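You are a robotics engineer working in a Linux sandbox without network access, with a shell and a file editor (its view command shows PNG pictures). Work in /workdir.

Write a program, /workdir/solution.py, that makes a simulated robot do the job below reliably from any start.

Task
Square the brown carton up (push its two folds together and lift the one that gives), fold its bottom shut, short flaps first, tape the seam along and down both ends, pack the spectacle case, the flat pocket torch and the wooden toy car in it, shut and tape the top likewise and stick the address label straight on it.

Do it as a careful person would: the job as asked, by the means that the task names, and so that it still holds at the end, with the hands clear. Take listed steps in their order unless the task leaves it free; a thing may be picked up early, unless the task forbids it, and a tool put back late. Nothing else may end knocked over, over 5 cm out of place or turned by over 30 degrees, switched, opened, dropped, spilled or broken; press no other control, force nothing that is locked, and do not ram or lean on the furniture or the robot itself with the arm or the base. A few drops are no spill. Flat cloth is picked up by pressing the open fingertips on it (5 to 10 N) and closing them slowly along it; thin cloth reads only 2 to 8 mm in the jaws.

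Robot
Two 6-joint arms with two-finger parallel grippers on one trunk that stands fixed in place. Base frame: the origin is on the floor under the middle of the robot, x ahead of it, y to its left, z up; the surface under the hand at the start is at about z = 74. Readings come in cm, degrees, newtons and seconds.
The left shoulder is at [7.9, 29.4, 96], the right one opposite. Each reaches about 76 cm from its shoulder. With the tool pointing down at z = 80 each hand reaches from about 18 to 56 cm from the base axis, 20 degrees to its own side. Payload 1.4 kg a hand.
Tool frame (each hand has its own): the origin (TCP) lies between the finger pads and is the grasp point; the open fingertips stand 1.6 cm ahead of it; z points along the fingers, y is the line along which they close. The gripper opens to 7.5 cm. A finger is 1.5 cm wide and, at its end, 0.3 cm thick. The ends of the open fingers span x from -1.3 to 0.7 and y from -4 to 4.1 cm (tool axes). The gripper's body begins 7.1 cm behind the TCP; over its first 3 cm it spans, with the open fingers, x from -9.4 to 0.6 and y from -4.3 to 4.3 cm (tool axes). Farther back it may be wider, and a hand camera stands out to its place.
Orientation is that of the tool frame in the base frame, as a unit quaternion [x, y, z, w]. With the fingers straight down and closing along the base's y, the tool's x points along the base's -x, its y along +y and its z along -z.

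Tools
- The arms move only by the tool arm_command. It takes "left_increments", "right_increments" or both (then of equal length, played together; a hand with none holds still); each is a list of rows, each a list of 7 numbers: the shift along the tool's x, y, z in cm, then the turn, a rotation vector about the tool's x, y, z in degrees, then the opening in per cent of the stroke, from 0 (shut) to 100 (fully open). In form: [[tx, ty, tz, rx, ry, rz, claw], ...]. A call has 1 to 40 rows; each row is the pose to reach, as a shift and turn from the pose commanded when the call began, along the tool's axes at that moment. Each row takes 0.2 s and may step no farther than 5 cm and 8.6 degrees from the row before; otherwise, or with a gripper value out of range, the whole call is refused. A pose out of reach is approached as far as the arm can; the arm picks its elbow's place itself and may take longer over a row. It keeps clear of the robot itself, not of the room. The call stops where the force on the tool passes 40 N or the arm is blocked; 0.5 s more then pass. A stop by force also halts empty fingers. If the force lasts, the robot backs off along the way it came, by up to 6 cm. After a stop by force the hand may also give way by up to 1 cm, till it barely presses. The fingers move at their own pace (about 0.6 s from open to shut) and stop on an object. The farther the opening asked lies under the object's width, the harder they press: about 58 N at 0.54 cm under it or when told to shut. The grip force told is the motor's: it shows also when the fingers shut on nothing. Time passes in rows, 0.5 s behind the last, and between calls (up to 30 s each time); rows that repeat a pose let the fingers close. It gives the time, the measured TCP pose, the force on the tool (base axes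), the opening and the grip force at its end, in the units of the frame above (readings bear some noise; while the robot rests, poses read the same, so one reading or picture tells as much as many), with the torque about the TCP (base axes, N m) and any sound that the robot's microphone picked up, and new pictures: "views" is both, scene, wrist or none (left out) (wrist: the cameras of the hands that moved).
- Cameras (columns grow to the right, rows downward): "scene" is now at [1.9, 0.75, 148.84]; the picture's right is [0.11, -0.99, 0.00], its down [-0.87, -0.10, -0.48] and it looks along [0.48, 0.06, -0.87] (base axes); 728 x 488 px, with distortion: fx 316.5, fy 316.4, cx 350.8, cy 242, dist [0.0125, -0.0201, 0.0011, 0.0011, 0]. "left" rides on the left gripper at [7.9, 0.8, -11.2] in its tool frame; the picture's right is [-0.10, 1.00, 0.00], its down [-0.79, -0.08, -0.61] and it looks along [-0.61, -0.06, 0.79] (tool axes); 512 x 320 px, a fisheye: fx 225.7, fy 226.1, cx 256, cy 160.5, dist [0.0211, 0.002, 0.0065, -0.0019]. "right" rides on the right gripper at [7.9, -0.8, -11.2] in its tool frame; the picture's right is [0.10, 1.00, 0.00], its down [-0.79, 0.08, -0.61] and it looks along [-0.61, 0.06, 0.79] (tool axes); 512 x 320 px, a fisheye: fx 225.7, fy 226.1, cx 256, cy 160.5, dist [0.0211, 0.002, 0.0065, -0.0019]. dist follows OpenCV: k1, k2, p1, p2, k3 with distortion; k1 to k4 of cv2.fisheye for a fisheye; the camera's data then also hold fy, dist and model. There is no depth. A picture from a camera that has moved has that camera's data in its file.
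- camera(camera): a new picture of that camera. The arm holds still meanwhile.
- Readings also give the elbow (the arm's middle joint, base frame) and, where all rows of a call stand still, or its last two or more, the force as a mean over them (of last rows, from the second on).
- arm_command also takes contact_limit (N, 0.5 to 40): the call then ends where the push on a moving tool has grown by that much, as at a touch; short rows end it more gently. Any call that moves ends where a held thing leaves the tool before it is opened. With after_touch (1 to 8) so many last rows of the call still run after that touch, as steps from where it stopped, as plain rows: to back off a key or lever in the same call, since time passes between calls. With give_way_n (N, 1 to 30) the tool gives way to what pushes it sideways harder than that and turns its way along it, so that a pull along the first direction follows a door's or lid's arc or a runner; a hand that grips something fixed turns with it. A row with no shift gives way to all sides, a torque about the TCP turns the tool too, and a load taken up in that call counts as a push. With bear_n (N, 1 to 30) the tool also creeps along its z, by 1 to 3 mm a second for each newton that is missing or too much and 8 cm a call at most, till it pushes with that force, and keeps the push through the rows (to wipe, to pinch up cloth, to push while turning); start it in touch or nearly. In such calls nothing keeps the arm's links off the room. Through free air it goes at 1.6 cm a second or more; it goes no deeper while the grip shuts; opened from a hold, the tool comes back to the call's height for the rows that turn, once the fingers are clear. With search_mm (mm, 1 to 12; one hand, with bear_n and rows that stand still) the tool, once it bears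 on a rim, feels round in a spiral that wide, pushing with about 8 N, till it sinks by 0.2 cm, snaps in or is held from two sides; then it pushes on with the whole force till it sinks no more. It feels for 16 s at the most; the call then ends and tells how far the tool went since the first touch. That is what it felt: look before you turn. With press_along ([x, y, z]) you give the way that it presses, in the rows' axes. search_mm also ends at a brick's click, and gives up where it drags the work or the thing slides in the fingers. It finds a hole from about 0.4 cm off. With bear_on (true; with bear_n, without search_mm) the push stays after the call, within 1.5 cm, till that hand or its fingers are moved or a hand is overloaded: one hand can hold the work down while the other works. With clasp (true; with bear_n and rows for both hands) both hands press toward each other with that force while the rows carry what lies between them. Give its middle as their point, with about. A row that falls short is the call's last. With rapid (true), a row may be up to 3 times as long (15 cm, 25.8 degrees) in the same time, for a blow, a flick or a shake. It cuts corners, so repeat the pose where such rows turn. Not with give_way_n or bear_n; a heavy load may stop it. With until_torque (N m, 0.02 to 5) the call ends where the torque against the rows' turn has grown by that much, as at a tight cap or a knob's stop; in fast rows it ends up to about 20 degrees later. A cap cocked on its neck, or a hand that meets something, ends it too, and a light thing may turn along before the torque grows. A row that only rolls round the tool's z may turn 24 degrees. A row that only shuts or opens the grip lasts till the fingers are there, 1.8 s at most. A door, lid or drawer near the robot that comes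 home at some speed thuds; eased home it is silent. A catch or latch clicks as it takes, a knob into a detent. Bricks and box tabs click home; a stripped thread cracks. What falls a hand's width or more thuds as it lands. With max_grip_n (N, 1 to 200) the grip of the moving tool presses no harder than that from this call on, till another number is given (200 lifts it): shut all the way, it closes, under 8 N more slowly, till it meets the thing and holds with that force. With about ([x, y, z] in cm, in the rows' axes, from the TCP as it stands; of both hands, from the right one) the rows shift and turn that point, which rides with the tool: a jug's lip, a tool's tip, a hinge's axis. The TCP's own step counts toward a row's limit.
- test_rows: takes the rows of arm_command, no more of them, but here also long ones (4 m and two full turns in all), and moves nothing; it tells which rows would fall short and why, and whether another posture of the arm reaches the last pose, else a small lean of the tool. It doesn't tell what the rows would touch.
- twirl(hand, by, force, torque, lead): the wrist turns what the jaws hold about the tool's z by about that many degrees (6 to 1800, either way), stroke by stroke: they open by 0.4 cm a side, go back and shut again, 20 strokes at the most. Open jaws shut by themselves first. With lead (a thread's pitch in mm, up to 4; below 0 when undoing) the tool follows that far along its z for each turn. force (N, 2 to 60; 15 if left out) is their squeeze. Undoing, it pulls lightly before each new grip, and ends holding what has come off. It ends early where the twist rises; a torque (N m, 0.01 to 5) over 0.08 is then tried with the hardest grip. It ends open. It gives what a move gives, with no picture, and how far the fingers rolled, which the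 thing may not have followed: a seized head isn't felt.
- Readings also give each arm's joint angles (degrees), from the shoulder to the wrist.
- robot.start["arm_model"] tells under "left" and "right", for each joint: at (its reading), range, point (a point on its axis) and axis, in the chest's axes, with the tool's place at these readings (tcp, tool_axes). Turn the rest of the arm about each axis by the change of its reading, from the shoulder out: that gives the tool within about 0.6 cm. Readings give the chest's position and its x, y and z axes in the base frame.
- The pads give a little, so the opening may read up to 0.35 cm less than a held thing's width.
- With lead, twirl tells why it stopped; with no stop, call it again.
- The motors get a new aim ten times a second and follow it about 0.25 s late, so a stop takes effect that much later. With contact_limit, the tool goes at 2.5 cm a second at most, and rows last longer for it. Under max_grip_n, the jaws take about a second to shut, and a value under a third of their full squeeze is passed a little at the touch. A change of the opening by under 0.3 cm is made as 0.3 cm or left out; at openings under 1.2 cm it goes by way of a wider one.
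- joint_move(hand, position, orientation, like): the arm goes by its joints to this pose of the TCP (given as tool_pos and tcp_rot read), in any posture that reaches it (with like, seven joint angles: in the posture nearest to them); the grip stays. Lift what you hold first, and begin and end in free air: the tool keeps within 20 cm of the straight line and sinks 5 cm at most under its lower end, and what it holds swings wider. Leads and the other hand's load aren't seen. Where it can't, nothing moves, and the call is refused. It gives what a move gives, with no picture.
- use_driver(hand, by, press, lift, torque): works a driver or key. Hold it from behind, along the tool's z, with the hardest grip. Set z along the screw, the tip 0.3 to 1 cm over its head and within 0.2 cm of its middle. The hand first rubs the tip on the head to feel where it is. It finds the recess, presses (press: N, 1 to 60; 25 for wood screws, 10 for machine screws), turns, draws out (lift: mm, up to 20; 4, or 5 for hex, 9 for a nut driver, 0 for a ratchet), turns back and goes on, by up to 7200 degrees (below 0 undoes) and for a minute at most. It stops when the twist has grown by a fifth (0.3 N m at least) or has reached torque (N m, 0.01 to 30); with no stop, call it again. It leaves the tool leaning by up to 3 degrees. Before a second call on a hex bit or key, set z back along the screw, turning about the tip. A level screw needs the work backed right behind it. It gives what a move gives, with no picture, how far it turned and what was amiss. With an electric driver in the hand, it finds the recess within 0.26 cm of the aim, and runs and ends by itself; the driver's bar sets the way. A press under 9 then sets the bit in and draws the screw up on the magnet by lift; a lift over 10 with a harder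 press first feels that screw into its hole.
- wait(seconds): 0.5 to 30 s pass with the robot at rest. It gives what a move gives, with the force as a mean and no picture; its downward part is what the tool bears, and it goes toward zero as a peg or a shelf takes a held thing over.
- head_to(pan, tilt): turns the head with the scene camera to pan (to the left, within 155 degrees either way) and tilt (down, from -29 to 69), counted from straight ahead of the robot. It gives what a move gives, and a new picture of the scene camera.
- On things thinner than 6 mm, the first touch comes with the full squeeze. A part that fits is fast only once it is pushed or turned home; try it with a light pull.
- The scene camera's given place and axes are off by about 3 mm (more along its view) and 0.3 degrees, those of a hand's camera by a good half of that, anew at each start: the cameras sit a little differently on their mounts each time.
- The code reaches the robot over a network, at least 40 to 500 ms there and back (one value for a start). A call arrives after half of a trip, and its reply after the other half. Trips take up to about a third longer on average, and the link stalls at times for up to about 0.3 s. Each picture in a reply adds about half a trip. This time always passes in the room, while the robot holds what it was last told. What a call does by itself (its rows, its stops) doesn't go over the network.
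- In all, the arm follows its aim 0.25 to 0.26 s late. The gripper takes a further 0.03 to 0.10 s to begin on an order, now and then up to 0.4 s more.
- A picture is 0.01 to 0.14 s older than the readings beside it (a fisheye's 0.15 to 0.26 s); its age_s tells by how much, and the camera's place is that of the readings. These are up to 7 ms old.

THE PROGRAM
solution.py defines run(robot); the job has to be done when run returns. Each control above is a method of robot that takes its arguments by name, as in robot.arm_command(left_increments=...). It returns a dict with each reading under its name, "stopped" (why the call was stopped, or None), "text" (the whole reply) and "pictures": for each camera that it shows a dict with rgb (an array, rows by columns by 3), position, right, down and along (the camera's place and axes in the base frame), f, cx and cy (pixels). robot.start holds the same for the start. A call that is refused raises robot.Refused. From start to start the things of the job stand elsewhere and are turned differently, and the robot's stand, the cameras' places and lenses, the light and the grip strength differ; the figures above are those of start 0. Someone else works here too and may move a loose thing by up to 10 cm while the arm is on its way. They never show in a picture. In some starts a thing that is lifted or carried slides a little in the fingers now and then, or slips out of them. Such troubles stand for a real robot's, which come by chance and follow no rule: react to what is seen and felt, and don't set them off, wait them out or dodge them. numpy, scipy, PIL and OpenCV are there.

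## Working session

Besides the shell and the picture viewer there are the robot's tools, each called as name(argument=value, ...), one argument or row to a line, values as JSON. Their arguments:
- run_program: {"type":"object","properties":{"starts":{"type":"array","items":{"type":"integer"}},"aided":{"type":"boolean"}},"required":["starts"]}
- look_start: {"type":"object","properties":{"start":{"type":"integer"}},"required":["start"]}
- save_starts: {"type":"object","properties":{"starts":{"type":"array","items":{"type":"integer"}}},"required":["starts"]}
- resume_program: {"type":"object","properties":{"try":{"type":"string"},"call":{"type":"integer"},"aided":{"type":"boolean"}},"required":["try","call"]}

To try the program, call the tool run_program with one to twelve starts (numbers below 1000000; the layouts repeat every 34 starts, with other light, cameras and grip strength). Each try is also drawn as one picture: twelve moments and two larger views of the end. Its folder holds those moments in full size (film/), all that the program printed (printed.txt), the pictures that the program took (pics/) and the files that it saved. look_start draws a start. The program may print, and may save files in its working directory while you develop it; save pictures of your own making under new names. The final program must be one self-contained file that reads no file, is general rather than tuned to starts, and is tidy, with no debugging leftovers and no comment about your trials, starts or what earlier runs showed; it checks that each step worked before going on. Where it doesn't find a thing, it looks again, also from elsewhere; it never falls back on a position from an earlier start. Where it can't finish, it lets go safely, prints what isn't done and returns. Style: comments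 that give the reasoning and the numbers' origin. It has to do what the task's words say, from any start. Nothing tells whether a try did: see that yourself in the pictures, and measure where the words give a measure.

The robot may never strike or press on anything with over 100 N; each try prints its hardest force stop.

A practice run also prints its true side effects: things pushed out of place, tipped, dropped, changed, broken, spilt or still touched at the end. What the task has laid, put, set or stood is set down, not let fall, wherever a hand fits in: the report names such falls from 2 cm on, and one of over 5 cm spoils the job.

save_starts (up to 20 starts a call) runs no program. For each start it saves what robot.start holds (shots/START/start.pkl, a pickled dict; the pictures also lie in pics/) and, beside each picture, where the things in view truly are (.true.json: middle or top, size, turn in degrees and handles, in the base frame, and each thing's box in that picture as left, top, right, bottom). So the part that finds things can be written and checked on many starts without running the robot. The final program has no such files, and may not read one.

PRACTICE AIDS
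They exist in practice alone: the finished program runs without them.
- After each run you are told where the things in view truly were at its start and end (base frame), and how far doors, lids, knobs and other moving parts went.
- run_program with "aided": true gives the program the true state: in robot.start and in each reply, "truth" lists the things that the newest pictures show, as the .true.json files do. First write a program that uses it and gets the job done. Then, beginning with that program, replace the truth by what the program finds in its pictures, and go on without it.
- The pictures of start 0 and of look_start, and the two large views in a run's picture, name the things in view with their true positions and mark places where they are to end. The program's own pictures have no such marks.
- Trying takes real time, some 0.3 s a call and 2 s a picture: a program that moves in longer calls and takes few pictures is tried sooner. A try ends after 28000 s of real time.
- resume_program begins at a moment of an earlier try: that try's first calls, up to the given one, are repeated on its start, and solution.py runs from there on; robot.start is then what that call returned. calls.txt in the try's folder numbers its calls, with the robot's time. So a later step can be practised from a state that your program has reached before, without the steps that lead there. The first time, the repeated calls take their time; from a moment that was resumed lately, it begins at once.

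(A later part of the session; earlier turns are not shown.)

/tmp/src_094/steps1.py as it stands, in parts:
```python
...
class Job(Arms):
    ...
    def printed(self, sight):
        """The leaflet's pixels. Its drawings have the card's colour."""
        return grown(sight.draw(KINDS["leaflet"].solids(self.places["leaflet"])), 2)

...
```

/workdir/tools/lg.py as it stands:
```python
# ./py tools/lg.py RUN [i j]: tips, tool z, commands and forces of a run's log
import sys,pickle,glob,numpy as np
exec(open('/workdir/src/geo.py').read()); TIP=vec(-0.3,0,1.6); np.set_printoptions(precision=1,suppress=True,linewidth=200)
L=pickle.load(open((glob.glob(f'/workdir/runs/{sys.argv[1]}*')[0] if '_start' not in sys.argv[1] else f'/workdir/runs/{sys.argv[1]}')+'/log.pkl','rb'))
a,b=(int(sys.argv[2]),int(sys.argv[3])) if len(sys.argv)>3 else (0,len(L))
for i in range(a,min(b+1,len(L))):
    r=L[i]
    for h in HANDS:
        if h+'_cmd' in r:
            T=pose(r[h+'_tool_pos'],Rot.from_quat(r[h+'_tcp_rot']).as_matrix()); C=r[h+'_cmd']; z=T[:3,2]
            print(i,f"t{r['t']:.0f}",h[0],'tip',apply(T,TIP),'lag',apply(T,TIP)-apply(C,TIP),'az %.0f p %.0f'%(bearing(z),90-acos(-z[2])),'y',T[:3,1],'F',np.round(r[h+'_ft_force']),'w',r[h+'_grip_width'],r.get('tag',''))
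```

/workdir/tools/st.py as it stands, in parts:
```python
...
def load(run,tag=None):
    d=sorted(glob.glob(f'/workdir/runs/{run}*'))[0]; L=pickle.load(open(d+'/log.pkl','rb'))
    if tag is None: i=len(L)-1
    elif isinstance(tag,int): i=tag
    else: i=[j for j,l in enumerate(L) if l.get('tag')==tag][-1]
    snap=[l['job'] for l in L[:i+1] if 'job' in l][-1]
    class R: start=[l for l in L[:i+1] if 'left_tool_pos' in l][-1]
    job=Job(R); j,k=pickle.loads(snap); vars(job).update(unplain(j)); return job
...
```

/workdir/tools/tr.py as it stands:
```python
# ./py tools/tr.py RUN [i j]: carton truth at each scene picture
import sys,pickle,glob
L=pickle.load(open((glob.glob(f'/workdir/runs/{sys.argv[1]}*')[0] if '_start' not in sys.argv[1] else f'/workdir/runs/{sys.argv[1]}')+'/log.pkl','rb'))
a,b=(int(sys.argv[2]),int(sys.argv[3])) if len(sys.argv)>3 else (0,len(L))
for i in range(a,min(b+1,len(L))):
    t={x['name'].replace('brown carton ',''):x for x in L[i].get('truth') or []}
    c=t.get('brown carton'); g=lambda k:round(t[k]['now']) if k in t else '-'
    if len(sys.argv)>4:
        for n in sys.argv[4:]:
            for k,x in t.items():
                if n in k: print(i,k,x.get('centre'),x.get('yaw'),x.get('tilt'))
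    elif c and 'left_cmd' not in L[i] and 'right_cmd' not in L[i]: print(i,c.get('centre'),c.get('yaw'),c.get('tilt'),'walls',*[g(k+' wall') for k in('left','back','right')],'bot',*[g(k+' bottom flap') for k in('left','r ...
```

View /tmp/m.png

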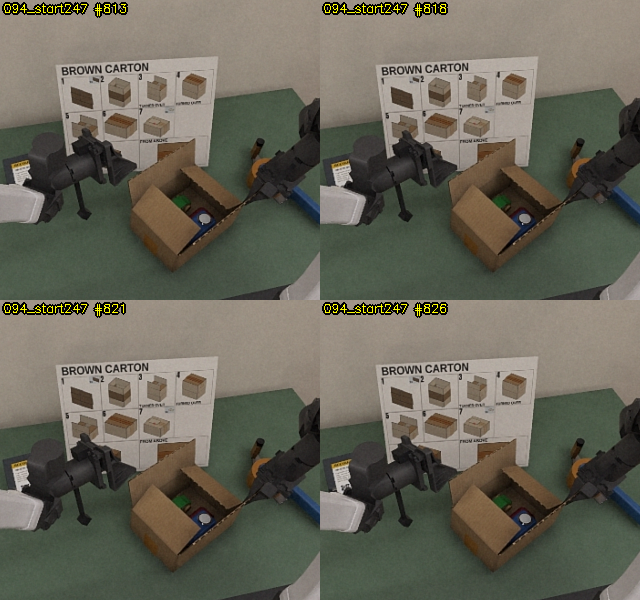

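```bash
cd /workdir; grep -n "def spread_long_flaps" -A32 src/steps3.py; grep -n "def holding" -A10 src/steps3.py; grep -n "def take_long_flap" -A30 src/steps3.py; grep -n "SPREAD" src/*.py | head; ./py - <<'E'
import pickle,glob,re
import numpy as np
for d in sorted(glob.glob('/workdir/runs/09[24]_start*')):
    try: L=pickle.load(open(d+'/log.pkl','rb'))
    except Exception: continue
    txt=open(d+'/printed.txt').read()
    out=[]
    for m in re.finditer(r'== shut_far_flap #(\d+)',txt):
        i=int(m[1])
        for j in range(i,min(i+12,len(L))):
            t={x['name'].replace('brown carton ',''):x for x in L[j].get('truth') or []}
            if 'front top flap' in t:
                out.append((i,[round(t[k]['now']) if k in t else None for k in ('front top flap','back top flap','front bottom flap','back bottom flap')]));break
    print(d[-12:],out)
E
```

```text
630:def spread_long_flaps(job):
631-    """Bends both long flaps outward, which makes room for the wrist's motor in packing. Pulled apart, they keep the
632-    carton from tipping."""
633-    def spread(share):
634-        return at_bench(job, job.carton, 90).folded(1, share * SPREAD).folded(3, share * SPREAD)
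635-
636-    take_both_flaps(job, [spread(0), spread(1)])
637-    lead_by_flaps(job, [spread(0.3), spread(0.65), spread(1)], turn=5, hold=8)
638-    lead_by_flaps(job, [spread(0.45)], turn=5)
639-    off_both_flaps(job)
640-    see_again(job)
466:def holding(job, hand, cartons, k=None):
467-    """The poses of a hand that keeps its pinch on a long flap through these poses of the carton."""
468-    k = k or LONG_FLAP[hand]
469-    return [carton.hinge(k) @ inv(job.carton.hinge(k)) @ job.aim[hand] for carton in cartons]
470-
471-
472-def take_both_flaps(job, cartons):
473-    """The left hand keeps the pinch that it has, if that will do."""
474-    if job.pinching("left") and job.rate("left", holding(job, "left", cartons), 1, ["carton"]) < 0:
475-        take_long_flap(job, "right", cartons[:0])
476-        off_flap(job, "left", 1)
450:def take_long_flap(job, hand, cartons):
451-    """A hand takes its long flap from above, on its own half, with a grip that it can keep through these poses of the
452-    carton. If the other hand holds its flap, it is taken to go along."""
453-    k, mate, cartons = LONG_FLAP[hand], other(hand), [job.carton] * 2 + cartons
454-    mates = job.pinching(mate) and job.shapes(mate, holding(job, mate, cartons))
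455-
456-    def way(*choice):
457-        held = [c.hinge(k) @ pinch(*choice) for c in cartons]
458-        return [shifted(held[0], 5 * Z)] + held[1:]
459-
460-    plan = feasible(job.choose(hand, way, [(4, 6, 8), range(-75, 46, 15), (1, -1)], skip=["carton"], mates=mates,
461-                               opening=[OPEN] * 2 + [2] * (len(cartons) - 2), work=[c.blocks() for c in cartons],
462-                               cost=lambda along, slant, flip: 0.1 * (8 - along) + 0.01 * abs(slant + 15)), "take a long flap")
463-    grasp_flap(job, hand, OPEN, plan.way[:2])
464-
465-
466-def holding(job, hand, cartons, k=None):
467-    """The poses of a hand that keeps its pinch on a long flap through these poses of the carton."""
468-    k = k or LONG_FLAP[hand]
469-    return [carton.hinge(k) @ inv(job.carton.hinge(k)) @ job.aim[hand] for carton in cartons]
470-
471-
472-def take_both_flaps(job, cartons):
473-    """The left hand keeps the pinch that it has, if that will do."""
474-    if job.pinching("left") and job.rate("left", holding(job, "left", cartons), 1, ["carton"]) < 0:
475-        take_long_flap(job, "right", cartons[:0])
476-        off_flap(job, "left", 1)
477-    for hand in HANDS:
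478-        if not job.pinching(hand):
479-            take_long_flap(job, hand, cartons)
480-
src/steps3.py:440:SPREAD = -38  # a long flap that is bent out so far springs back to about -17 degrees
src/steps3.py:634:        return at_bench(job, job.carton, 90).folded(1, share * SPREAD).folded(3, share * SPREAD)
src/steps4.py:106:    *out, back = holding(job, "right", [job.carton.folded(3, SPREAD * share) for share in (0.6, 1, 0.45)])
src/steps4.py:109:    job.put_carton(job.carton.folded(3, 0.45 * SPREAD))
src/steps4.py:306:    take_long_flap(job, "right", [job.carton.folded(3, SPREAD), at_bench(job, job.carton, 90)])
092_start210 []
092_start212 []
092_start213 []
092_start216 []
092_start218 []
092_start224 []
092_start225 []
092_start226 []
092_start229 []
092_start231 []
092_start235 []
092_start237 []
094_start238 []
094_start239 []
094_start240 []
094_start241 []
094_start244 []
094_start246 []
094_start247 []
094_start248 []
094_start249 []
094_start251 []
094_start252 []
094_start258 []
```

```bash
cd /workdir; grep -n "grasp_flap(" src/steps*.py; sed -n 376,449p src/steps3.py; for d in runs/09[24]_start* runs/08[3-9]_start*; do grep -H -A1 "Trouble: cannot get hold of a flap" $d/printed.txt | grep " at " | cut -c1-170; done
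```

```text
src/steps3.py:327:def grasp_flap(job, hand, opening, way, shear=0):
src/steps3.py:418:    grasp_flap(job, "left", OPEN, feasible(plan, "stand the carton up").way[:3], 6 * (job.carton.lower is not None))
src/steps3.py:463:    grasp_flap(job, hand, OPEN, plan.way[:2])
src/steps4.py:28:    grasp_flap(job, "right", OPEN, plan.way[:2])
src/steps4.py:90:    grasp_flap(job, "left", wide, feasible(plan, "take a long flap by its end").way[:2])

    best = (-99, None)
    for choice in itertools.product((3, 5.5), (0.6, 1, 2), (0.6, 1, 2)):
        cartons = way(*choice)
        free = room(np.vstack([filled(c.blocks()) for c in cartons[1:-1]]), job.others("carton", *skip) + TRUNK)
        best = max(best, (free, cartons), key=lambda entry: entry[0])
        if free > 1.5:
            break
    return best[1]


def stand_plan(job, cartons, skip=()):
    """The flap bends outward as far as the hand must point down to take it, and keeps a third of that bend. For packing,
    that is room for the wrist.

    The lower finger keeps a centimetre more from the short flap beside it: rising under that, it would shear the tube flat.
    """
    start = cartons[0]

    def way(bend, along, slant, reach):
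        grip = pinch(along, slant, -1, reach)
        held = [c.hinge(1, -bend * max(0.35, 1 - i / 3)) @ grip for i, c in enumerate(cartons)]
        level = pose((start.hinge(1, 0) @ grip)[:3, 3], held[0][:3, :3])
        # The tilted jaws have the lower finger farther out, and that is the one that must not miss the flap.
        return [shifted(level, (10.8 - reach) * start.axis), shifted(level, -2.5 * sin(bend) * start.axis), held[0]] + held

    beside = [Block(start.hinge(2) @ pose(FLAP / 2 * Z), (WIDTH, CARD + 2, FLAP + 2))]
    work = [start.blocks() + beside] * 2 + [start.blocks(held=1) + beside] * 2 + [c.blocks(held=1) for c in cartons[1:]]
    return job.choose("left", way, [range(5, 36, 10), range(1, 8), range(-75, -29, 5), (6.2, 7)], work=work,
                      opening=[OPEN, OPEN, 4] + [1] * len(cartons), skip=["carton", *skip], enough=2.0,
                      cost=lambda bend, along, slant, reach: 0.02 * (bend if start.lower else 25 - min(bend, 25))
                      + 0.08 * max(0, bend - 25) + 0.03 * along + reach - 6.2)


@again_if_missed
def stand_up(job):
    """Takes the lying carton by its upper long flap and stands it on the bench. The left hand keeps hold."""
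    if job.carton.axis[2] > 0.5:
        return
    # The way that keeps farthest from the loose things may be out of reach. Room has been made for the other one.
    ways = [carton_way(job, job.carton, skip) for skip in ((), LOOSE)]
    cartons, plan = max(((way, stand_plan(job, way)) for way in ways), key=lambda entry: min(-1, entry[1].score))
    grasp_flap(job, "left", OPEN, feasible(plan, "stand the carton up").way[:3], 6 * (job.carton.lower is not None))
    try:
        job.move("left", *plan.way[4:], step=1.5, turn=4, hold=1)
    except Stopped:
        # It has come to lie or to stand somewhere on its way.
        job.blocks["carton"] += cartons[-1].hull()
        job.jaws("left", 3.5)
        job.back_off("left")
        job.park(*HANDS)
        guesses = cartons[0], cartons[-1], cartons[-1].moved(yaw=-25), cartons[0].moved(yaw=25)
        if not job.carton.soft:
            see_which(job, *guesses)
        elif not any(job.see_carton(guess, 15) for guess in guesses):
            raise Failed("lost sight of the carton")
        raise Missed("the carton slips out of the fingers")
    # If the pinch is nearer to the flap's edge than meant, the hand now bears on the carton.
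    job.move("left", shifted(job.aim["left"], max(0, (job.at("left") - job.aim["left"])[2, 3]) * Z))
    job.put_carton(cartons[-1].folded(1, -0.35 * plan.choice[0]))


LONG_FLAP = {"left": 1, "right": 3}  # the far one and the near one
TIPPED = 4  # a crease is stiffer than the carton is heavy, so one pinch holds it about so many degrees off upright
SPREAD = -38  # a long flap that is bent out so far springs back to about -17 degrees


def off_flap(job, hand, k):
    """Opens a pinch and leaves over the flap's edge."""
    job.jaws(hand, 3.5)
    job.move(hand, shifted(job.aim[hand], 5.5 * job.carton.hinge(k)[:3, 2]))


@again_if_missed
runs/094_start247/printed.txt-   at #850  ['shut_end:2616', 'shut_far_flap:2582', 'pinch_long_flap:2364', 'grasp_flap:1982']
runs/094_start247/printed.txt-   at #903  ['shut_end:2616', 'shut_far_flap:2582', 'pinch_long_flap:2364', 'grasp_flap:1982']
runs/094_start247/printed.txt-   at #956  ['shut_end:2616', 'shut_far_flap:2582', 'pinch_long_flap:2364', 'grasp_flap:1982']
runs/094_start247/printed.txt-   at #1009  ['shut_end:2616', 'shut_far_flap:2582', 'pinch_long_flap:2364', 'grasp_flap:1982']
runs/094_start252/printed.txt-   at #598  ['shut_end:2616', 'shut_near_flap:2596', 'pinch_long_flap:2364', 'grasp_flap:1982']
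runs/094_start252/printed.txt-   at #641  ['shut_end:2616', 'shut_near_flap:2596', 'pinch_long_flap:2364', 'grasp_flap:1982']
runs/083_start110/printed.txt-   at #169  ['form_carton:2979', 'set_square:2058', 'take_long_flap:1924', 'grasp_flap:1815']
runs/083_start116/printed.txt-   at #385  ['turn_over:2695', 'stand_up:1883', 'grasp_flap:1815']
runs/083_start116/printed.txt-   at #430  ['turn_over:2695', 'stand_up:1883', 'grasp_flap:1815']
runs/083_start116/printed.txt-   at #475  ['turn_over:2695', 'stand_up:1883', 'grasp_flap:1815']
runs/083_start116/printed.txt-   at #518  ['turn_over:2695', 'stand_up:1883', 'grasp_flap:1815']
runs/084_start140/printed.txt-   at #252  ['shut_end:2401', 'shut_near_flap:2380', 'pinch_long_flap:2202', 'grasp_flap:1837']
runs/084_start140/printed.txt-   at #308  ['shut_end:2401', 'shut_near_flap:2380', 'pinch_long_flap:2202', 'grasp_flap:1837']
runs/084_start140/printed.txt-   at #364  ['shut_end:2401', 'shut_near_flap:2380', 'pinch_long_flap:2202', 'grasp_flap:1837']
runs/086_start190/printed.txt-   at #110  ['form_carton:3088', 'stand_up:1928', 'grasp_flap:1859']
runs/086_start190/printed.txt-   at #166  ['form_carton:3088', 'stand_up:1928', 'grasp_flap:1859']
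```

```bash
cd /workdir; ./py tools/lg.py 094_start252 552 575; ./py tools/tr.py 094_start252 552 660 | awk 'NR%4==1' | cut -c1-150;  ./py tools/lg.py 094_start252 640 662; grep -n -A22 "at #641" runs/094_start252/printed.txt | cut -c1-170
```

```text
552 t1335 r tip [ 46.8 -16.4  84.8] lag [0.4 0.6 1.1] az 90 p 51 y [1. 0. 0.] F [1. 0. 6.] w 0.0 
553 t1336 r tip [ 46.8 -16.5  84.4] lag [0.4 0.6 1.1] az 91 p 51 y [1. 0. 0.] F [ 0. -1.  5.] w 0.0 
554 t1337 r tip [ 46.8 -16.4  84.3] lag [0.4 0.6 1.4] az 91 p 50 y [1. 0. 0.] F [ 0. -2.  9.] w 0.0 
556 t1350 r tip [ 49.1 -14.9  93.8] lag [-0.2  0.  -0.1] az 92 p 53 y [1. 0. 0.] F [-0.  1. -1.] w 0.0 
558 t1356 r tip [  9.5 -54.6 102.2] lag [ 0.  -0.2 -0.1] az -80 p 80 y [1.  0.1 0. ] F [-1. -2.  1.] w 0.0 
559 t1364 l tip [ 32.8 -23.4 102.1] lag [-0.1  0.   0.1] az -52 p 0 y [0.8 0.6 0.2] F [-0.  2.  1.] w 7.5 
560 t1365 l tip [ 34.  -22.5  96.3] lag [-0.   0.   0.2] az -52 p 0 y [0.8 0.6 0.2] F [-0. -0.  1.] w 7.5 
562 t1368 l tip [ 34.8 -22.   91.8] lag [-0.1 -0.   0.2] az -52 p 0 y [0.8 0.6 0.2] F [-1.  0.  2.] w 7.5 
563 t1370 l tip [ 34.8 -22.   91.8] lag [-0.  -0.   0.2] az -52 p -0 y [0.8 0.6 0.2] F [-0. -0.  1.] w 0.0 
564 t1371 l tip [ 34.8 -21.9  91.7] lag [-0.1  0.   0.1] az -52 p -0 y [0.8 0.6 0.2] F [-1. -0. -0.] w 7.49 
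565 t1372 l tip [ 33.9 -22.6  96.2] lag [-0.1 -0.   0. ] az -52 p -0 y [0.8 0.6 0.2] F [ 1. -1. -1.] w 7.49 
567 t1374 l tip [ 32.  -23.2 101.9] lag [-0.1 -0.  -0.1] az -52 p -0 y [0.8 0.6 0.2] F [ 0.  0. -2.] w 7.49 
568 t1375 l tip [ 33.3 -22.2  96.3] lag [-0.   0.1  0.2] az -52 p -0 y [0.8 0.6 0.2] F [ 0. -0.  2.] w 7.49 
570 t1378 l tip [ 34.1 -21.7  91.7] lag [ 0.  -0.   0.1] az -52 p 0 y [0.8 0.6 0.2] F [-1.  0.  2.] w 7.49 
571 t1379 l tip [ 34.1 -21.7  91.7] lag [0.  0.  0.1] az -52 p 0 y [0.8 0.6 0.2] F [ 1. -0. -1.] w 0.0 
572 t1381 l tip [ 34.1 -21.7  91.7] lag [-0.  -0.   0.1] az -52 p 0 y [0.8 0.6 0.2] F [-0.  2.  2.] w 7.5 
573 t1382 l tip [ 33.2 -22.3  96.1] lag [-0.1 -0.  -0.1] az -52 p 0 y [0.8 0.6 0.2] F [-0.  0. -1.] w 7.5 
575 t1384 l tip [ 32.2 -23.2 101.9] lag [ 0.1 -0.  -0.1] az -52 p 0 y [0.8 0.6 0.2] F [ 1.  0. -2.] w 7.5 
555 [53.3, -16.4, 79.2] -51.0 90 walls 90 90 - bot 90 90 90 90 top 90 90 90 -18 
569 [53.3, -16.4, 79.3] -51.0 90 walls 90 90 90 bot 90 - 90 90 top 88 87 50 -18 
585 [53.3, -16.4, 79.3] -51.0 90 walls 90 90 90 bot 90 - 90 90 top 88 87 50 -18 
600 [53.3, -16.4, 79.3] -51.0 90 walls - - - bot - - - - top - - - -18 
612 [53.3, -16.4, 79.3] -51.0 90 walls 90 90 90 bot 90 - 90 90 top 88 87 50 -18 
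628 [52.2, -16.1, 79.3] -48.0 90 walls 90 90 90 bot 90 - 90 90 top 88 87 50 -16 
643 [52.2, -16.1, 79.3] -48.0 90 walls - - - bot - - - - top - - - -16 
659 [51.4, -14.3, 79.3] -57.0 90 walls 90 90 90 bot 90 90 90 90 top 87 86 45 - 
640 t1479 l tip [ 32.6 -23.2  96.1] lag [-0.1 -0.  -0.1] az -49 p -0 y [0.7 0.6 0.2] F [ 0.  1. -1.] w 7.49 
642 t1488 l tip [  9.4  54.5 102.3] lag [-0.   0.2 -0.1] az 82 p 80 y [-1.   0.1 -0. ] F [ 0.  0. -1.] w 7.49 
645 t1497 l tip [ 36.2 -10.6  79.9] lag [-0.  -0.1  0. ] az -50 p 25 y [-0.3  0.3 -0.9] F [ 1. -0.  2.] w 0.0 
646 t1501 r tip [ 55.1 -33.6  79.9] lag [-0.2 -0.1 -0. ] az 79 p 38 y [ 0.8 -0.4 -0.3] F [-3.  2.  1.] w 0.0 
648 t1504 l tip [ 37.3 -11.9  80.2] lag [ 0.  -0.1  0.3] az -50 p 25 y [-0.3  0.3 -0.9] F [-1.  0.  1.] w 0.0 
648 t1504 r tip [ 53.9 -32.2  79.6] lag [-0.3 -0.1 -0.3] az 80 p 38 y [ 0.8 -0.4 -0.4] F [ 2. -2. -1.] w 0.0 
649 t1506 l tip [ 39.3 -13.6  82.3] lag [-0.1 -0.1  0.1] az -49 p 20 y [-0.2  0.3 -0.9] F [-1.  1.  2.] w 0.0 
649 t1506 r tip [ 51.9 -30.1  79.7] lag [ 0.1 -0.2 -0.3] az 83 p 37 y [ 0.8 -0.4 -0.4] F [ 3. -2. -1.] w 0.0 
650 t1507 l tip [ 39.8 -14.2  82.6] lag [-0.  -0.1  0.4] az -49 p 19 y [-0.2  0.3 -0.9] F [-0.  0.  1.] w 0.0 
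650 t1507 r tip [ 51.4 -29.7  79.7] lag [ 0.1 -0.3 -0.2] az 83 p 37 y [ 0.8 -0.4 -0.4] F [ 1. -2. -1.] w 0.0 
651 t1509 l tip [ 40.3 -14.7  82.6] lag [ 0.  -0.1  0.4] az -49 p 19 y [-0.2  0.3 -0.9] F [-1.  1.  2.] w 0.0 
651 t1509 r tip [ 50.9 -29.1  79.7] lag [ 0.  -0.2 -0.3] az 83 p 37 y [ 0.8 -0.4 -0.4] F [ 2. -1. -0.] w 0.0 
652 t1510 l tip [ 40.7 -15.2  82.6] lag [-0.  -0.1  0.3] az -49 p 20 y [-0.2  0.3 -0.9] F [-0.  2.  2.] w 0.0 
652 t1510 r tip [ 50.5 -28.6  79.6] lag [ 0.1 -0.3 -0.3] az 83 p 37 y [ 0.8 -0.4 -0.4] F [ 2. -3. -0.] w 0.0 
653 t1511 l tip [ 41.3 -15.6  82.5] lag [0.1 0.  0.3] az -48 p 20 y [-0.2  0.3 -0.9] F [-3.  5.  3.] w 0.0 
653 t1511 r tip [ 50.4 -28.3  79.6] lag [ 0.4 -0.5 -0.3] az 82 p 37 y [ 0.8 -0.4 -0.4] F [ 3. -4. -2.] w 0.0 
654 t1514 l tip [ 40.3 -13.9  81.9] lag [ 0.8 -0.9  2.5] az -50 p 20 y [-0.2  0.3 -0.9] F [ 1. -3.  3.] w 0.0 
654 t1514 r tip [ 52.6 -33.   79.6] lag [0.1 0.  0.2] az 79 p 38 y [ 0.8 -0.4 -0.4] F [-1.  1. -1.] w 0.0 
655 t1516 l tip [ 38.2 -10.8  82. ] lag [ 0.3 -0.3  0.6] az -50 p 23 y [-0.3  0.3 -0.9] F [-0. -1. -1.] w 0.0 
655 t1516 r tip [ 54.1 -35.6  81.5] lag [ 0.  -0.1  0.1] az 79 p 37 y [ 0.8 -0.4 -0.4] F [-3.  2.  2.] w 0.0 
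657 t1518 l tip [36.2 -6.7 79.5] lag [ 0.  -0.1  0.1] az -49 p 24 y [-0.   0.5 -0.9] F [0. 1. 2.] w 0.0 
658 t1520 r tip [ 52.6 -31.4  79.1] lag [-0.2 -0.1 -0.3] az 79 p 36 y [ 0.8 -0.5 -0.4] F [ 2. -2. -2.] w 0.0 
660 t1522 l tip [37.2 -8.1 79.8] lag [ 0.1 -0.1  0.4] az -49 p 23 y [-0.   0.5 -0.9] F [-1.  1.  2.] w 0.0 
660 t1522 r tip [ 51.6 -30.   79.1] lag [-0.2 -0.1 -0.3] az 79 p 36 y [ 0.8 -0.5 -0.4] F [ 2. -2. -1.] w 0.0 
661 t1524 l tip [38.5 -9.8 81.3] lag [-0.4  0.2 -0.5] az -49 p 20 y [-0.   0.4 -0.9] F [-5.  7.  2.] w 0.0 
661 t1524 r tip [ 50.3 -28.4  79.2] lag [ 0.6 -0.7 -0.3] az 81 p 35 y [ 0.8 -0.4 -0.4] F [ 4. -6. -0.] w 0.0 
662 t1526 l tip [ 38.7 -10.3  81.3] lag [-0.5  0.2 -0.5] az -49 p 20 y [-0.   0.4 -0.9] F [-8. 11.  4.] w 0.0 
662 t1526 r tip [ 50.7 -28.4  79.1] lag [ 1.3 -1.1 -0.4] az 78 p 35 y [ 0.8 -0.5 -0.4] F [  7. -11.  -1.] w 0.0 
173:   at #641  ['shut_end:2616', 'shut_near_flap:2596', 'pinch_long_flap:2364', 'grasp_flap:1982']
174-   seen [ 45.8 -22.   79.9] -50 90 moved [ 0.4 -0.1] err [-0.2 -0.6  0.1] -2 true shear [] tilt 90
175-== take_stock #644 t1488 cpu72
176-   seen [ 45.8 -22.   79.9] -49 90 moved [-0.  -0.1] err [-0.3 -0.6  0.1] -1 true shear [89.5] tilt 90
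177-   clasp 1.9 lacking 8.4 nearer 0.0 give 0.18
178-   clasp 1.9 lacking 9.6 nearer 0.7 give 0.18
179-   clasp 1.9 lacking 9.1 nearer 1.4 give 0.18
180-   clasp 1.9 lacking 8.6 nearer 2.1 give 0.18
181-   clasp 1.9 lacking 5.2 nearer 2.8 give 0.18
182-   seen [ 44.5 -19.   79.4] -56 90 moved [-1.5  4. ] err [-0.1 -0.1  0.1] 1 true shear [89.5] tilt 90
183-   seen [ 44.5 -19.1  79.4] -57 90 moved [ 0.  -0.1] err [-0.  -0.3  0.1] 0 true shear [89.5] tilt 90
184-   clasp 1.9 lacking 3.1 nearer 0.0 give 0.17
185-   clasp 1.9 lacking -2.3 nearer 0.5 give 0.17
186-   seen [ 46.  -23.2  79.4] -54 90 moved [-0.  -0.2] err [-0.2 -0.2  0.1] 1 true shear [89.5] tilt 90
187-== slide_to #665 t1530 cpu74
188-== slide_to #666 t1539 cpu75
189-  plan -0.6 take a long flap by its end (9.0, 90) l own@1=-0.2
190-   seen [ 46.  -23.2  79.4] -54 90 moved [-0.  0.] err [-0.2 -0.2  0.1] 1 true shear [89.5] tilt 90
191-   seen [ 44.9 -23.3  79.4] -52 90 moved [-1.  -0.1] err [-0.1 -0.3  0.1] 0 true shear [89.5] tilt 90
192-   seen [ 44.  -25.   79.4] -61 90 moved [-2. -2.] err [-0.1 -0.1  0.1] 1 true shear [89.5] tilt 90
193-   seen [ 44.  -25.1  79.4] -61 90 moved [ 0.  -0.1] err [-0.1 -0.2  0.1] 1 true shear [] tilt 90
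194-== bend_long_flap #683 t1589 cpu77
195-== slide_to #683 t1589 cpu77
```

```bash
cd /workdir; grep -n "def see_again" -A22 src/steps*.py; grep -n "def see_carton" -A42 src/steps1.py;  grep -n "def still_there" -A14 src/steps3.py; sed -n 120,172p runs/094_start252/printed.txt | cut -c1-150; grep -n "def resting" -A8 src/model.py
```

```text
src/steps3.py:291:def see_again(job, shear=0, tilt=0):
src/steps3.py-292-    if not job.see_carton(job.carton, shear, tilt):
src/steps3.py-293-        raise Failed("lost sight of the carton")
src/steps3.py-294-    return job.carton
src/steps3.py-295-
src/steps3.py-296-
src/steps3.py-297-def still_there(job, shear=0):
src/steps3.py-298-    before = job.carton
src/steps3.py-299-    return not differ(see_again(job, shear).T, before.T, 1.5, 5)
src/steps3.py-300-
src/steps3.py-301-
src/steps3.py-302-def again_if_missed(step):
src/steps3.py-303-    """Repeats a step if the carton turns out to be elsewhere before the hand has done anything to it."""
src/steps3.py-304-    def repeated(job, *args):
src/steps3.py-305-        for _ in range(4):
src/steps3.py-306-            try:
src/steps3.py-307-                return step(job, *args)
src/steps3.py-308-            except Missed:
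src/steps3.py-309-                pass
src/steps3.py-310-        return step(job, *args)
src/steps3.py-311-    return repeated
src/steps3.py-312-
src/steps3.py-313-
167:    def see_carton(self, guess, shear=0, tilt=0):
168-        """Looks for the carton near the guess and then up to 10 cm from it, each time from three head poses."""
169-        for around, head in itertools.product((1.5, 10), HEAD_POSES[:3]):
170-            sight = self.look(head=head)
171-            self.review(sight)
172-            carton = self.fit_carton(sight, guess, around, shear, tilt)
173-            if carton:
174-                self.put_carton(carton)
175-                return carton
176-        return None
177-
178-
179-def footing(job, place, overhang):
180-    """How well the carton stands there: away from the feeder and the leaflet, and not farther over the table's edge."""
181-    body = Block(place @ pose(10 * Z), (LENGTH + 0.7, WIDTH + 0.7, 20))
182-    free = room(body.balls(), job.blocks["label"] + job.blocks["leaflet"])
183-    return min(free, 6) + 2 * min(job.inside_edge(corners(body)) + overhang, 0)
184-
185-
186-def choose_bench(job):
187-    """Where the carton is to stand for folding and packing.
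188-
189-    By the joints' ranges, both hands can pinch its flaps if its seam heads -57 degrees through (46, -23). Nearer to the
190-    robot, the seam has to be farther right and more across, or the left hand would meet the robot's stand.
191-    """
192-    def place(nearer, aside, turn):
193-        return lying(46 - nearer, -23 - 0.13 * nearer * abs(nearer) + aside, -57 - 0.8 * nearer - 0.17 * nearer ** 2 + turn)
194-
195-    def worth(nearer, aside, turn):
196-        return footing(job, place(nearer, aside, turn), -1) - 0.25 * abs(nearer) - 0.3 * abs(aside) - 0.2 * abs(turn)
197-
198-    return place(*max(itertools.product(range(-3, 7), (-4, -2, 0, 2, 4), (-5, 0, 5)), key=lambda choice: worth(*choice)))
199-
200-
201-def taping_place(job):
202-    """Around (42.5, -19.5) and with a heading of -48 degrees, the gun reaches both ends and the arms pass each other."""
203-    return max((lying(42.5 + x, -19.5 + y, -48) for x in (-2, 0, 1.5, 3) for y in (-3, 0, 2)),
204-               key=lambda T: footing(job, T, 2) - 0.5 * math.dist(T[:2, 3], (42.5, -19.5)))
205-
206-
207-def bench_room(job):
208-    """The part of the table that the carton takes up at the bench, with room for shearing it and for the tape gun."""
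209-    return Block(job.bench @ pose(-1.5 * X), (41, 23, 40))
297:def still_there(job, shear=0):
298-    before = job.carton
299-    return not differ(see_again(job, shear).T, before.T, 1.5, 5)
300-
301-
302-def again_if_missed(step):
303-    """Repeats a step if the carton turns out to be elsewhere before the hand has done anything to it."""
304-    def repeated(job, *args):
305-        for _ in range(4):
306-            try:
307-                return step(job, *args)
308-            except Missed:
309-                pass
310-        return step(job, *args)
311-    return repeated
   seen [ 44.  -24.2  79.4] -59 90 moved [-0.2  0.1] err [ 0.  -0.3  0.1] 0 true shear [89.4] tilt 90
   seen [ 43.8 -24.3  79.4] -59 90 moved [-0.2 -0.1] err [-0.2 -0.4  0.1] 0 true shear [89.4] tilt 90
   seen [ 45.1 -23.   79.4] -56 90 moved [-0.9 -0. ] err [-0.1 -0.4  0.1] 0 true shear [89.4] tilt 90
== spread_near_flap #515 t1228 cpu60
   seen [ 44.7 -23.4  79.4] -56 90 moved [-0.5 -0.4] err [ 0.1 -0.3 -0. ] -1 true shear [89.4] tilt 90
== hold_short_flaps #520 t1244 cpu61
  plan -0.8 hold the short flaps (0, 20, 3) r work7/ball30@3=-0.4
== hold_short_flaps #527 t1275 cpu61
   seen [ 45.9 -22.6  79.9] -53 90 moved [-0.1  0.4] err [-0.1  0.1  0.1] 0 true shear [89.5] tilt 90
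   seen [ 46.  -22.8  79.9] -53 90 moved [ 0.1 -0.2] err [ 0.  -0.1  0.1] 0 true shear [] tilt 90
== bend_long_flap #540 t1318 cpu63
== slide_to #540 t1318 cpu63
   seen [ 46.  -22.9  79.9] -53 90 moved [ 0.  -0.1] err [ 0.1 -0.2  0.1] 0 true shear [89.5] tilt 90
   ironed (0, 55) -1.0 [ 0. -2.  9.]
   seen [ 46.8 -21.9  79.9] -52 90 moved [0.8 1. ] err [-0.1 -0.5  0.1] -1 true shear [89.5] tilt 90
== iron_long_flaps #557 t1350 cpu64
== slide_to #557 t1350 cpu64
   seen [ 46.1 -21.8  79.9] -52 90 moved [-0.7  0.1] err [-0.7 -0.4  0.1] -1 true shear [89.5] tilt 90
   seen [ 46.1 -21.7  79.9] -52 90 moved [-0.1  0.1] err [-0.8 -0.2  0.1] -1 true shear [89.5] tilt 90
  plan -0.5 take a long flap by its end (9.0, 90) l own@1=0.8
   seen [ 46.1 -21.6  79.9] -52 90 moved [0.1 0. ] err [-0.7 -0.2  0.1] -1 true shear [89.5] tilt 90
   seen [ 46.1 -21.7  79.9] -52 90 moved [-0.1 -0. ] err [-0.8 -0.3  0.1] -1 true shear [89.5] tilt 90
  plan -0.5 take a long flap by its end (9.0, 90) l own@1=0.8
   seen [ 46.2 -21.8  79.9] -52 90 moved [ 0.1 -0.1] err [-0.7 -0.3  0.1] -1 true shear [89.5] tilt 90
   seen [ 46.1 -21.8  79.9] -52 90 moved [-0.1 -0. ] err [-0.8 -0.3  0.1] -1 true shear [89.5] tilt 90
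  plan -0.5 take a long flap by its end (9.0, 90) l own@1=0.8
   seen [ 46.1 -21.7  79.9] -52 90 moved [-0.   0.1] err [-0.7 -0.2  0.1] -1 true shear [89.5] tilt 90
   seen [ 46.1 -21.8  79.9] -52 90 moved [-0.  -0.1] err [-0.7 -0.4  0.1] -1 true shear [89.5] tilt 90
  plan -0.5 take a long flap by its end (9.0, 90) l own@1=0.9
   seen [ 46.1 -21.7  79.9] -52 90 moved [-0.   0.1] err [-0.7 -0.3  0.1] -1 true shear [89.5] tilt 90
   seen [ 46.2 -21.7  79.9] -52 90 moved [ 0.1 -0. ] err [-0.7 -0.3  0.1] -1 true shear [89.5] tilt 90
Trouble: cannot get hold of a flap
   at #598  ['shut_end:2616', 'shut_near_flap:2596', 'pinch_long_flap:2364', 'grasp_flap:1982']
   seen [ 46.6 -22.   79.9] -53 90 moved [ 0.4 -0.2] err [-0.2 -0.6  0.1] -2 true shear [] tilt 90
== take_stock #601 t1422 cpu68
== slide_to #601 t1422 cpu68
== slide_to #601 t1422 cpu68
  plan -0.5 take a long flap by its end (9.0, 90) l work3/ball8@3=1.0
   seen [ 46.1 -21.7  79.9] -52 90 moved [-0.5  0.3] err [-0.8 -0.3  0.1] -1 true shear [89.5] tilt 90
   seen [ 46.1 -21.7  79.9] -52 90 moved [-0.  0.] err [-0.8 -0.2  0.1] -1 true shear [89.5] tilt 90
  plan -0.5 take a long flap by its end (9.0, 90) l own@1=0.8
   seen [ 46.1 -21.7  79.9] -52 90 moved [0.1 0. ] err [-0.7 -0.3  0.1] -1 true shear [89.5] tilt 90
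   seen [ 45.7 -21.7  79.9] -50 90 moved [-0.5 -0.1] err [-0.8 -0.3  0.1] 0 true shear [89.5] tilt 90
  plan -0.5 take a long flap by its end (9.0, 90) l own@1=0.5
   seen [ 45.8 -21.8  79.9] -50 90 moved [ 0.1 -0. ] err [-0.6 -0.3  0.1] 0 true shear [89.5] tilt 90
   seen [ 45.4 -21.8  79.9] -49 90 moved [-0.4 -0.1] err [-0.6 -0.4  0.1] -1 true shear [89.5] tilt 90
  plan -0.5 take a long flap by its end (9.0, 90) l own@1=0.3
   seen [ 45.5 -21.9  79.9] -49 90 moved [ 0. -0.] err [-0.6 -0.4  0.1] -1 true shear [89.5] tilt 90
   seen [ 45.5 -21.9  79.9] -49 90 moved [0. 0.] err [-0.6 -0.4  0.1] -1 true shear [89.5] tilt 90
  plan -0.5 take a long flap by its end (9.0, 90) l own@1=0.3
   seen [ 45.4 -21.9  79.9] -49 90 moved [-0. -0.] err [-0.6 -0.4  0.1] -1 true shear [89.5] tilt 90
   seen [ 45.4 -21.8  79.9] -49 90 moved [-0.  0.] err [-0.7 -0.4  0.1] -1 true shear [89.5] tilt 90
Trouble: cannot get hold of a flap
170:    def resting(self, above=0.0):
171-        """The same carton with its lowest point on the table, or so far above it."""
172-        return self.moved((TABLE + above - np.vstack(self.panels())[:, 2].min()) * Z)
173-
174-    def hull(self):
175-        """Solid blocks round the body and round the flaps of each end, for moves through free air."""
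176-        found = [Block(self.T, (LENGTH + 2 * CARD + WIDTH * abs(cos(self.shear)), WIDTH + 2 * CARD, HEIGHT))]
177-        for end, angles in ((1, self.upper), (-1, self.lower)):
178-            if angles is not None:
```

```bash
cd /workdir; sed -n 1,166p src/steps1.py; grep -n "tilt=\|TIPPED" src/steps*.py
```

```text
# ---------------------------------------------------------------- keeping track
# Both arms turned out to the sides, and head poses (pan, tilt). From the first, the whole table shows.
PARKED = {hand: chain(hand, vec(yaw, -5, 5, 80, 0, 0))[0] for hand, yaw in zip(HANDS, (82, -82))}
HEAD_POSES = [(-12, 58), (20, 55), (-40, 55), (-12, 40)]
OPEN = 7.5
LOOSE = [*GOODS, "tape gun"]


class Job(Arms):
    """The arms, and what is known about the things on the table."""

    def __init__(self, robot):
        super().__init__(robot)
        self.places, self.colours, self.head = {}, {}, None
        self.held, self.packed = {}, set()  # by hand: a loose thing, the grip on it and where it was taken
        self.outline = self.carton = self.bench = self.gun_home = None
        self.label_grip, self.label_laid = None, False
        self.reserved = np.zeros((0, 4))  # balls round what the coming moves will sweep over

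    def put(self, name, T):
        self.places[name], self.blocks[name] = T, KINDS[name].blocks(T)
        if name == "carton":
            self.walls = []

    def remove(self, name):
        self.places.pop(name, None)
        self.blocks.pop(name, None)

    def put_carton(self, carton):
        self.remove("carton")
        self.carton, self.blocks["carton"], self.walls = carton, carton.hull(), carton.blocks()

    def reserve(self, spheres=np.zeros((0, 4))):
        self.reserved = spheres[spheres[:, 2] - spheres[:, 3] < TABLE + 8]

    def others(self, *names):
        return [block for name, blocks in self.blocks.items() if name not in names for block in blocks]

    def inside_edge(self, points):
        """How far the points all are within the table's edge."""
        return min(cv2.pointPolygonTest(self.outline, (float(p[0]), float(p[1])), True) for p in points)

    def pinching(self, hand):
        return CARD / 3 < self.width(hand) < 1

    def back_off(self, hand):
        """Draws a hand back along its fingers till it is clear of the carton, and away from the arm's limits."""
        for _ in range(4):
            T = self.at(hand)
            out = outward(hand, T)
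            goals = [shifted(turned(drawn_back(T, 5.5), cross(Z, out), tilt, apply(T, -4 * Z)), up * Z - inward * out)
                     for tilt in (0, 12, -12) for inward in (0, 1.5, 3) for up in (1.5, 0)]
            with contextlib.suppress(Stopped):
                self.move(hand, T, max(goals, key=lambda goal: min(5, solve(hand, goal)[1])), step=1.2)
            if room(self.body(hand), self.blocks.get("carton", ())) > 0:
                return

    def park(self, *hands):
        for hand in hands:
            if differ(self.aim[hand], self.at(hand), 2, 8):
                # The hand still bears on something.
                self.move(hand, shifted(self.at(hand), 5 * Z))
            if gap(self.aim[hand], PARKED[hand])[0] > 1:
                self.travel(hand, PARKED[hand])

    def look(self, camera="scene", head=HEAD_POSES[0]):
        if camera == "scene" and head != self.head:
            reply, self.head = self.call("head_to", pan=head[0], tilt=head[1]), head
        else:
            reply = self.call("camera", camera=camera)
        pic = reply["pictures"][camera]
        colour = table_colour(pic["rgb"])
        if colour is not None:
            self.colours[camera] = colour
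        if not self.colours:
            raise Failed("cannot see the table")
        colour = self.colours.get(camera, next(iter(self.colours.values())))
        return Sight(pic, colour, self.at(camera)[:3, 3] if camera in HANDS else None)

    def find(self, name, sight):
        """Looks for a thing where no other one is known to be. Tells whether it showed."""
        known = self.places.get(name)
        if sight.fisheye:
            allowed = sight.draw([prism(known, circle(0, 0, 32), 0, 0)]) > 0
        else:
            allowed = grown(sight.draw([prism(pose(TABLE * Z), self.outline[:, 0], 0, 0)]), 3)
        solids = [solid for n, T in self.places.items() if n != name for solid in KINDS[n].solids(T)]
        if name == "tape gun" and self.walls:
            solids += self.carton.panels()
        if solids:
            allowed &= ~grown(sight.draw(solids), 3)
        T = KINDS[name].find(sight, allowed)
        if T is not None and on_back(T) and self.gun_home is None:
            # The gun has not been lifted yet, so that is the blue torch beside something pale.
            return False
        if T is not None:
            # The goods are the same from either end: keep the end that was meant.
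            turn = 180 if name in GOODS and known is not None and T[:3, 0] @ known[:3, 0] < 0 else 0
            self.put(name, T @ pose(0 * Z, rot(Z, turn)))
        return T is not None

    def gone(self, name, sight):
        """Whether the table shows where a thing lay."""
        outline = sight.draw(KINDS[name].solids(self.places[name])) > 0
        return (outline & sight.mask("table")).sum() > 0.4 * outline.sum()

    def review(self, sight):
        """Finds again the things that have been moved. True if none has."""
        moved = [name for name in LOOSE if name in self.places and self.gone(name, sight)]
        for name in moved:
            self.find(name, sight)
        return not moved

    def search(self, *names):
        """Looks for things with the head, from pose to pose and with the free arms out of the way.

        What is hidden where it was last seen is taken to be there still; a hand looks for itself before it takes it.
        """
        self.park(*[hand for hand in HANDS if hand not in self.held])
        for head in HEAD_POSES:
            sight = self.look(head=head)
            if self.outline is None:
                self.outline = sight.table()
            names = [name for name in names if not self.find(name, sight)]
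            if not names:
                return
        sight = self.look()
        names = [name for name in names if name not in LOOSE or name not in self.places or self.gone(name, sight)]
        if names:
            raise Failed("cannot find the " + ", ".join(names))

    def printed(self, sight):
        """The leaflet's pixels. Its drawings have the card's colour."""
        return grown(sight.draw(KINDS["leaflet"].solids(self.places["leaflet"])), 2)

    def fit_carton(self, sight, guess, around, shear=0, tilt=0):
        """Fits the carton's place on the table, and its shear and its tilt about the seam within so many degrees.
        None if it doesn't fit."""
        def model(*values):
            x, y, yaw, more, tipped = np.eye(5)[:, free] @ values
            carton = guess.but(T=turned(guess.T, guess.seam, tipped, guess.middle), shear=guess.shear + more)
            return carton.moved(vec(x, y, 0), yaw).resting()

        hidden = sight.behind(np.vstack([self.body(hand) for hand in HANDS]), 0.7) & ~sight.mask("table")
        # The goods and the label show amid the card.
        card = sight.mask("card", "tape")
        hidden |= sight.mask("red", "blue", "lime") | binary_fill_holes(card)
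        if self.label_grip or self.label_laid:
            hidden |= grown(sight.mask("grey") & (sight.light > 0.1), 2) & ~sight.mask("table")
        score = np.where(card, ~self.printed(sight), -1.0 * ~hidden)
        free = np.flatnonzero([1, 1, 1, shear, tilt])
        shifts = np.linspace(-around, around, 2 * int(around / 2.5) + 1)
        starts = itertools.product(shifts, shifts, [0], np.unique(np.linspace(-shear, shear, 5)), np.unique([-tilt, 0]))
        found, share, against = sight.fit(score, lambda *p: model(*p).panels(), np.array(list(starts))[:, free],
                                          vec(2, 2, 8, 10, 5)[free])
        drawn = sight.draw(model(*found).panels())
        known = [solid for name, T in self.places.items() for solid in KINDS[name].solids(T)]
        beside = (sight.mask("card") & grown(drawn, 20) & ~grown(drawn | sight.draw(known), 2)).sum() / drawn.sum()
        bare = sight.mask("table")[drawn > 0].mean()
        if TRACE > 1: print("      fit %.2f %.2f %.3f %.3f" % (share, against, beside, bare))
        # Deep shade inside is not of the card's colour either, so a snug outline will also do.
        fits = against < 0.08 and beside < 0.06 or against < 0.25 and beside + bare < 0.06
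        return model(*found) if share > 0.25 and fits else None

src/steps1.py:70:            reply, self.head = self.call("head_to", pan=head[0], tilt=head[1]), head
src/steps1.py:138:    def fit_carton(self, sight, guess, around, shear=0, tilt=0):
src/steps1.py:167:    def see_carton(self, guess, shear=0, tilt=0):
src/steps3.py:291:def see_again(job, shear=0, tilt=0):
src/steps3.py:439:TIPPED = 4  # a crease is stiffer than the carton is heavy, so one pinch holds it about so many degrees off upright
src/steps3.py:493:def steer(job, hand, shear=0, tilt=0):
src/steps3.py:615:    steer(job, "left", 25, TIPPED)
src/steps4.py:149:        if room(job.body("left"), see_again(job, tilt=TIPPED).blocks()) > 0.5:
src/steps5.py:125:        steer(job, "left", tilt=TIPPED)
src/steps5.py:132:def in_carton(carton, along, across, height, tilt=0.0):
```

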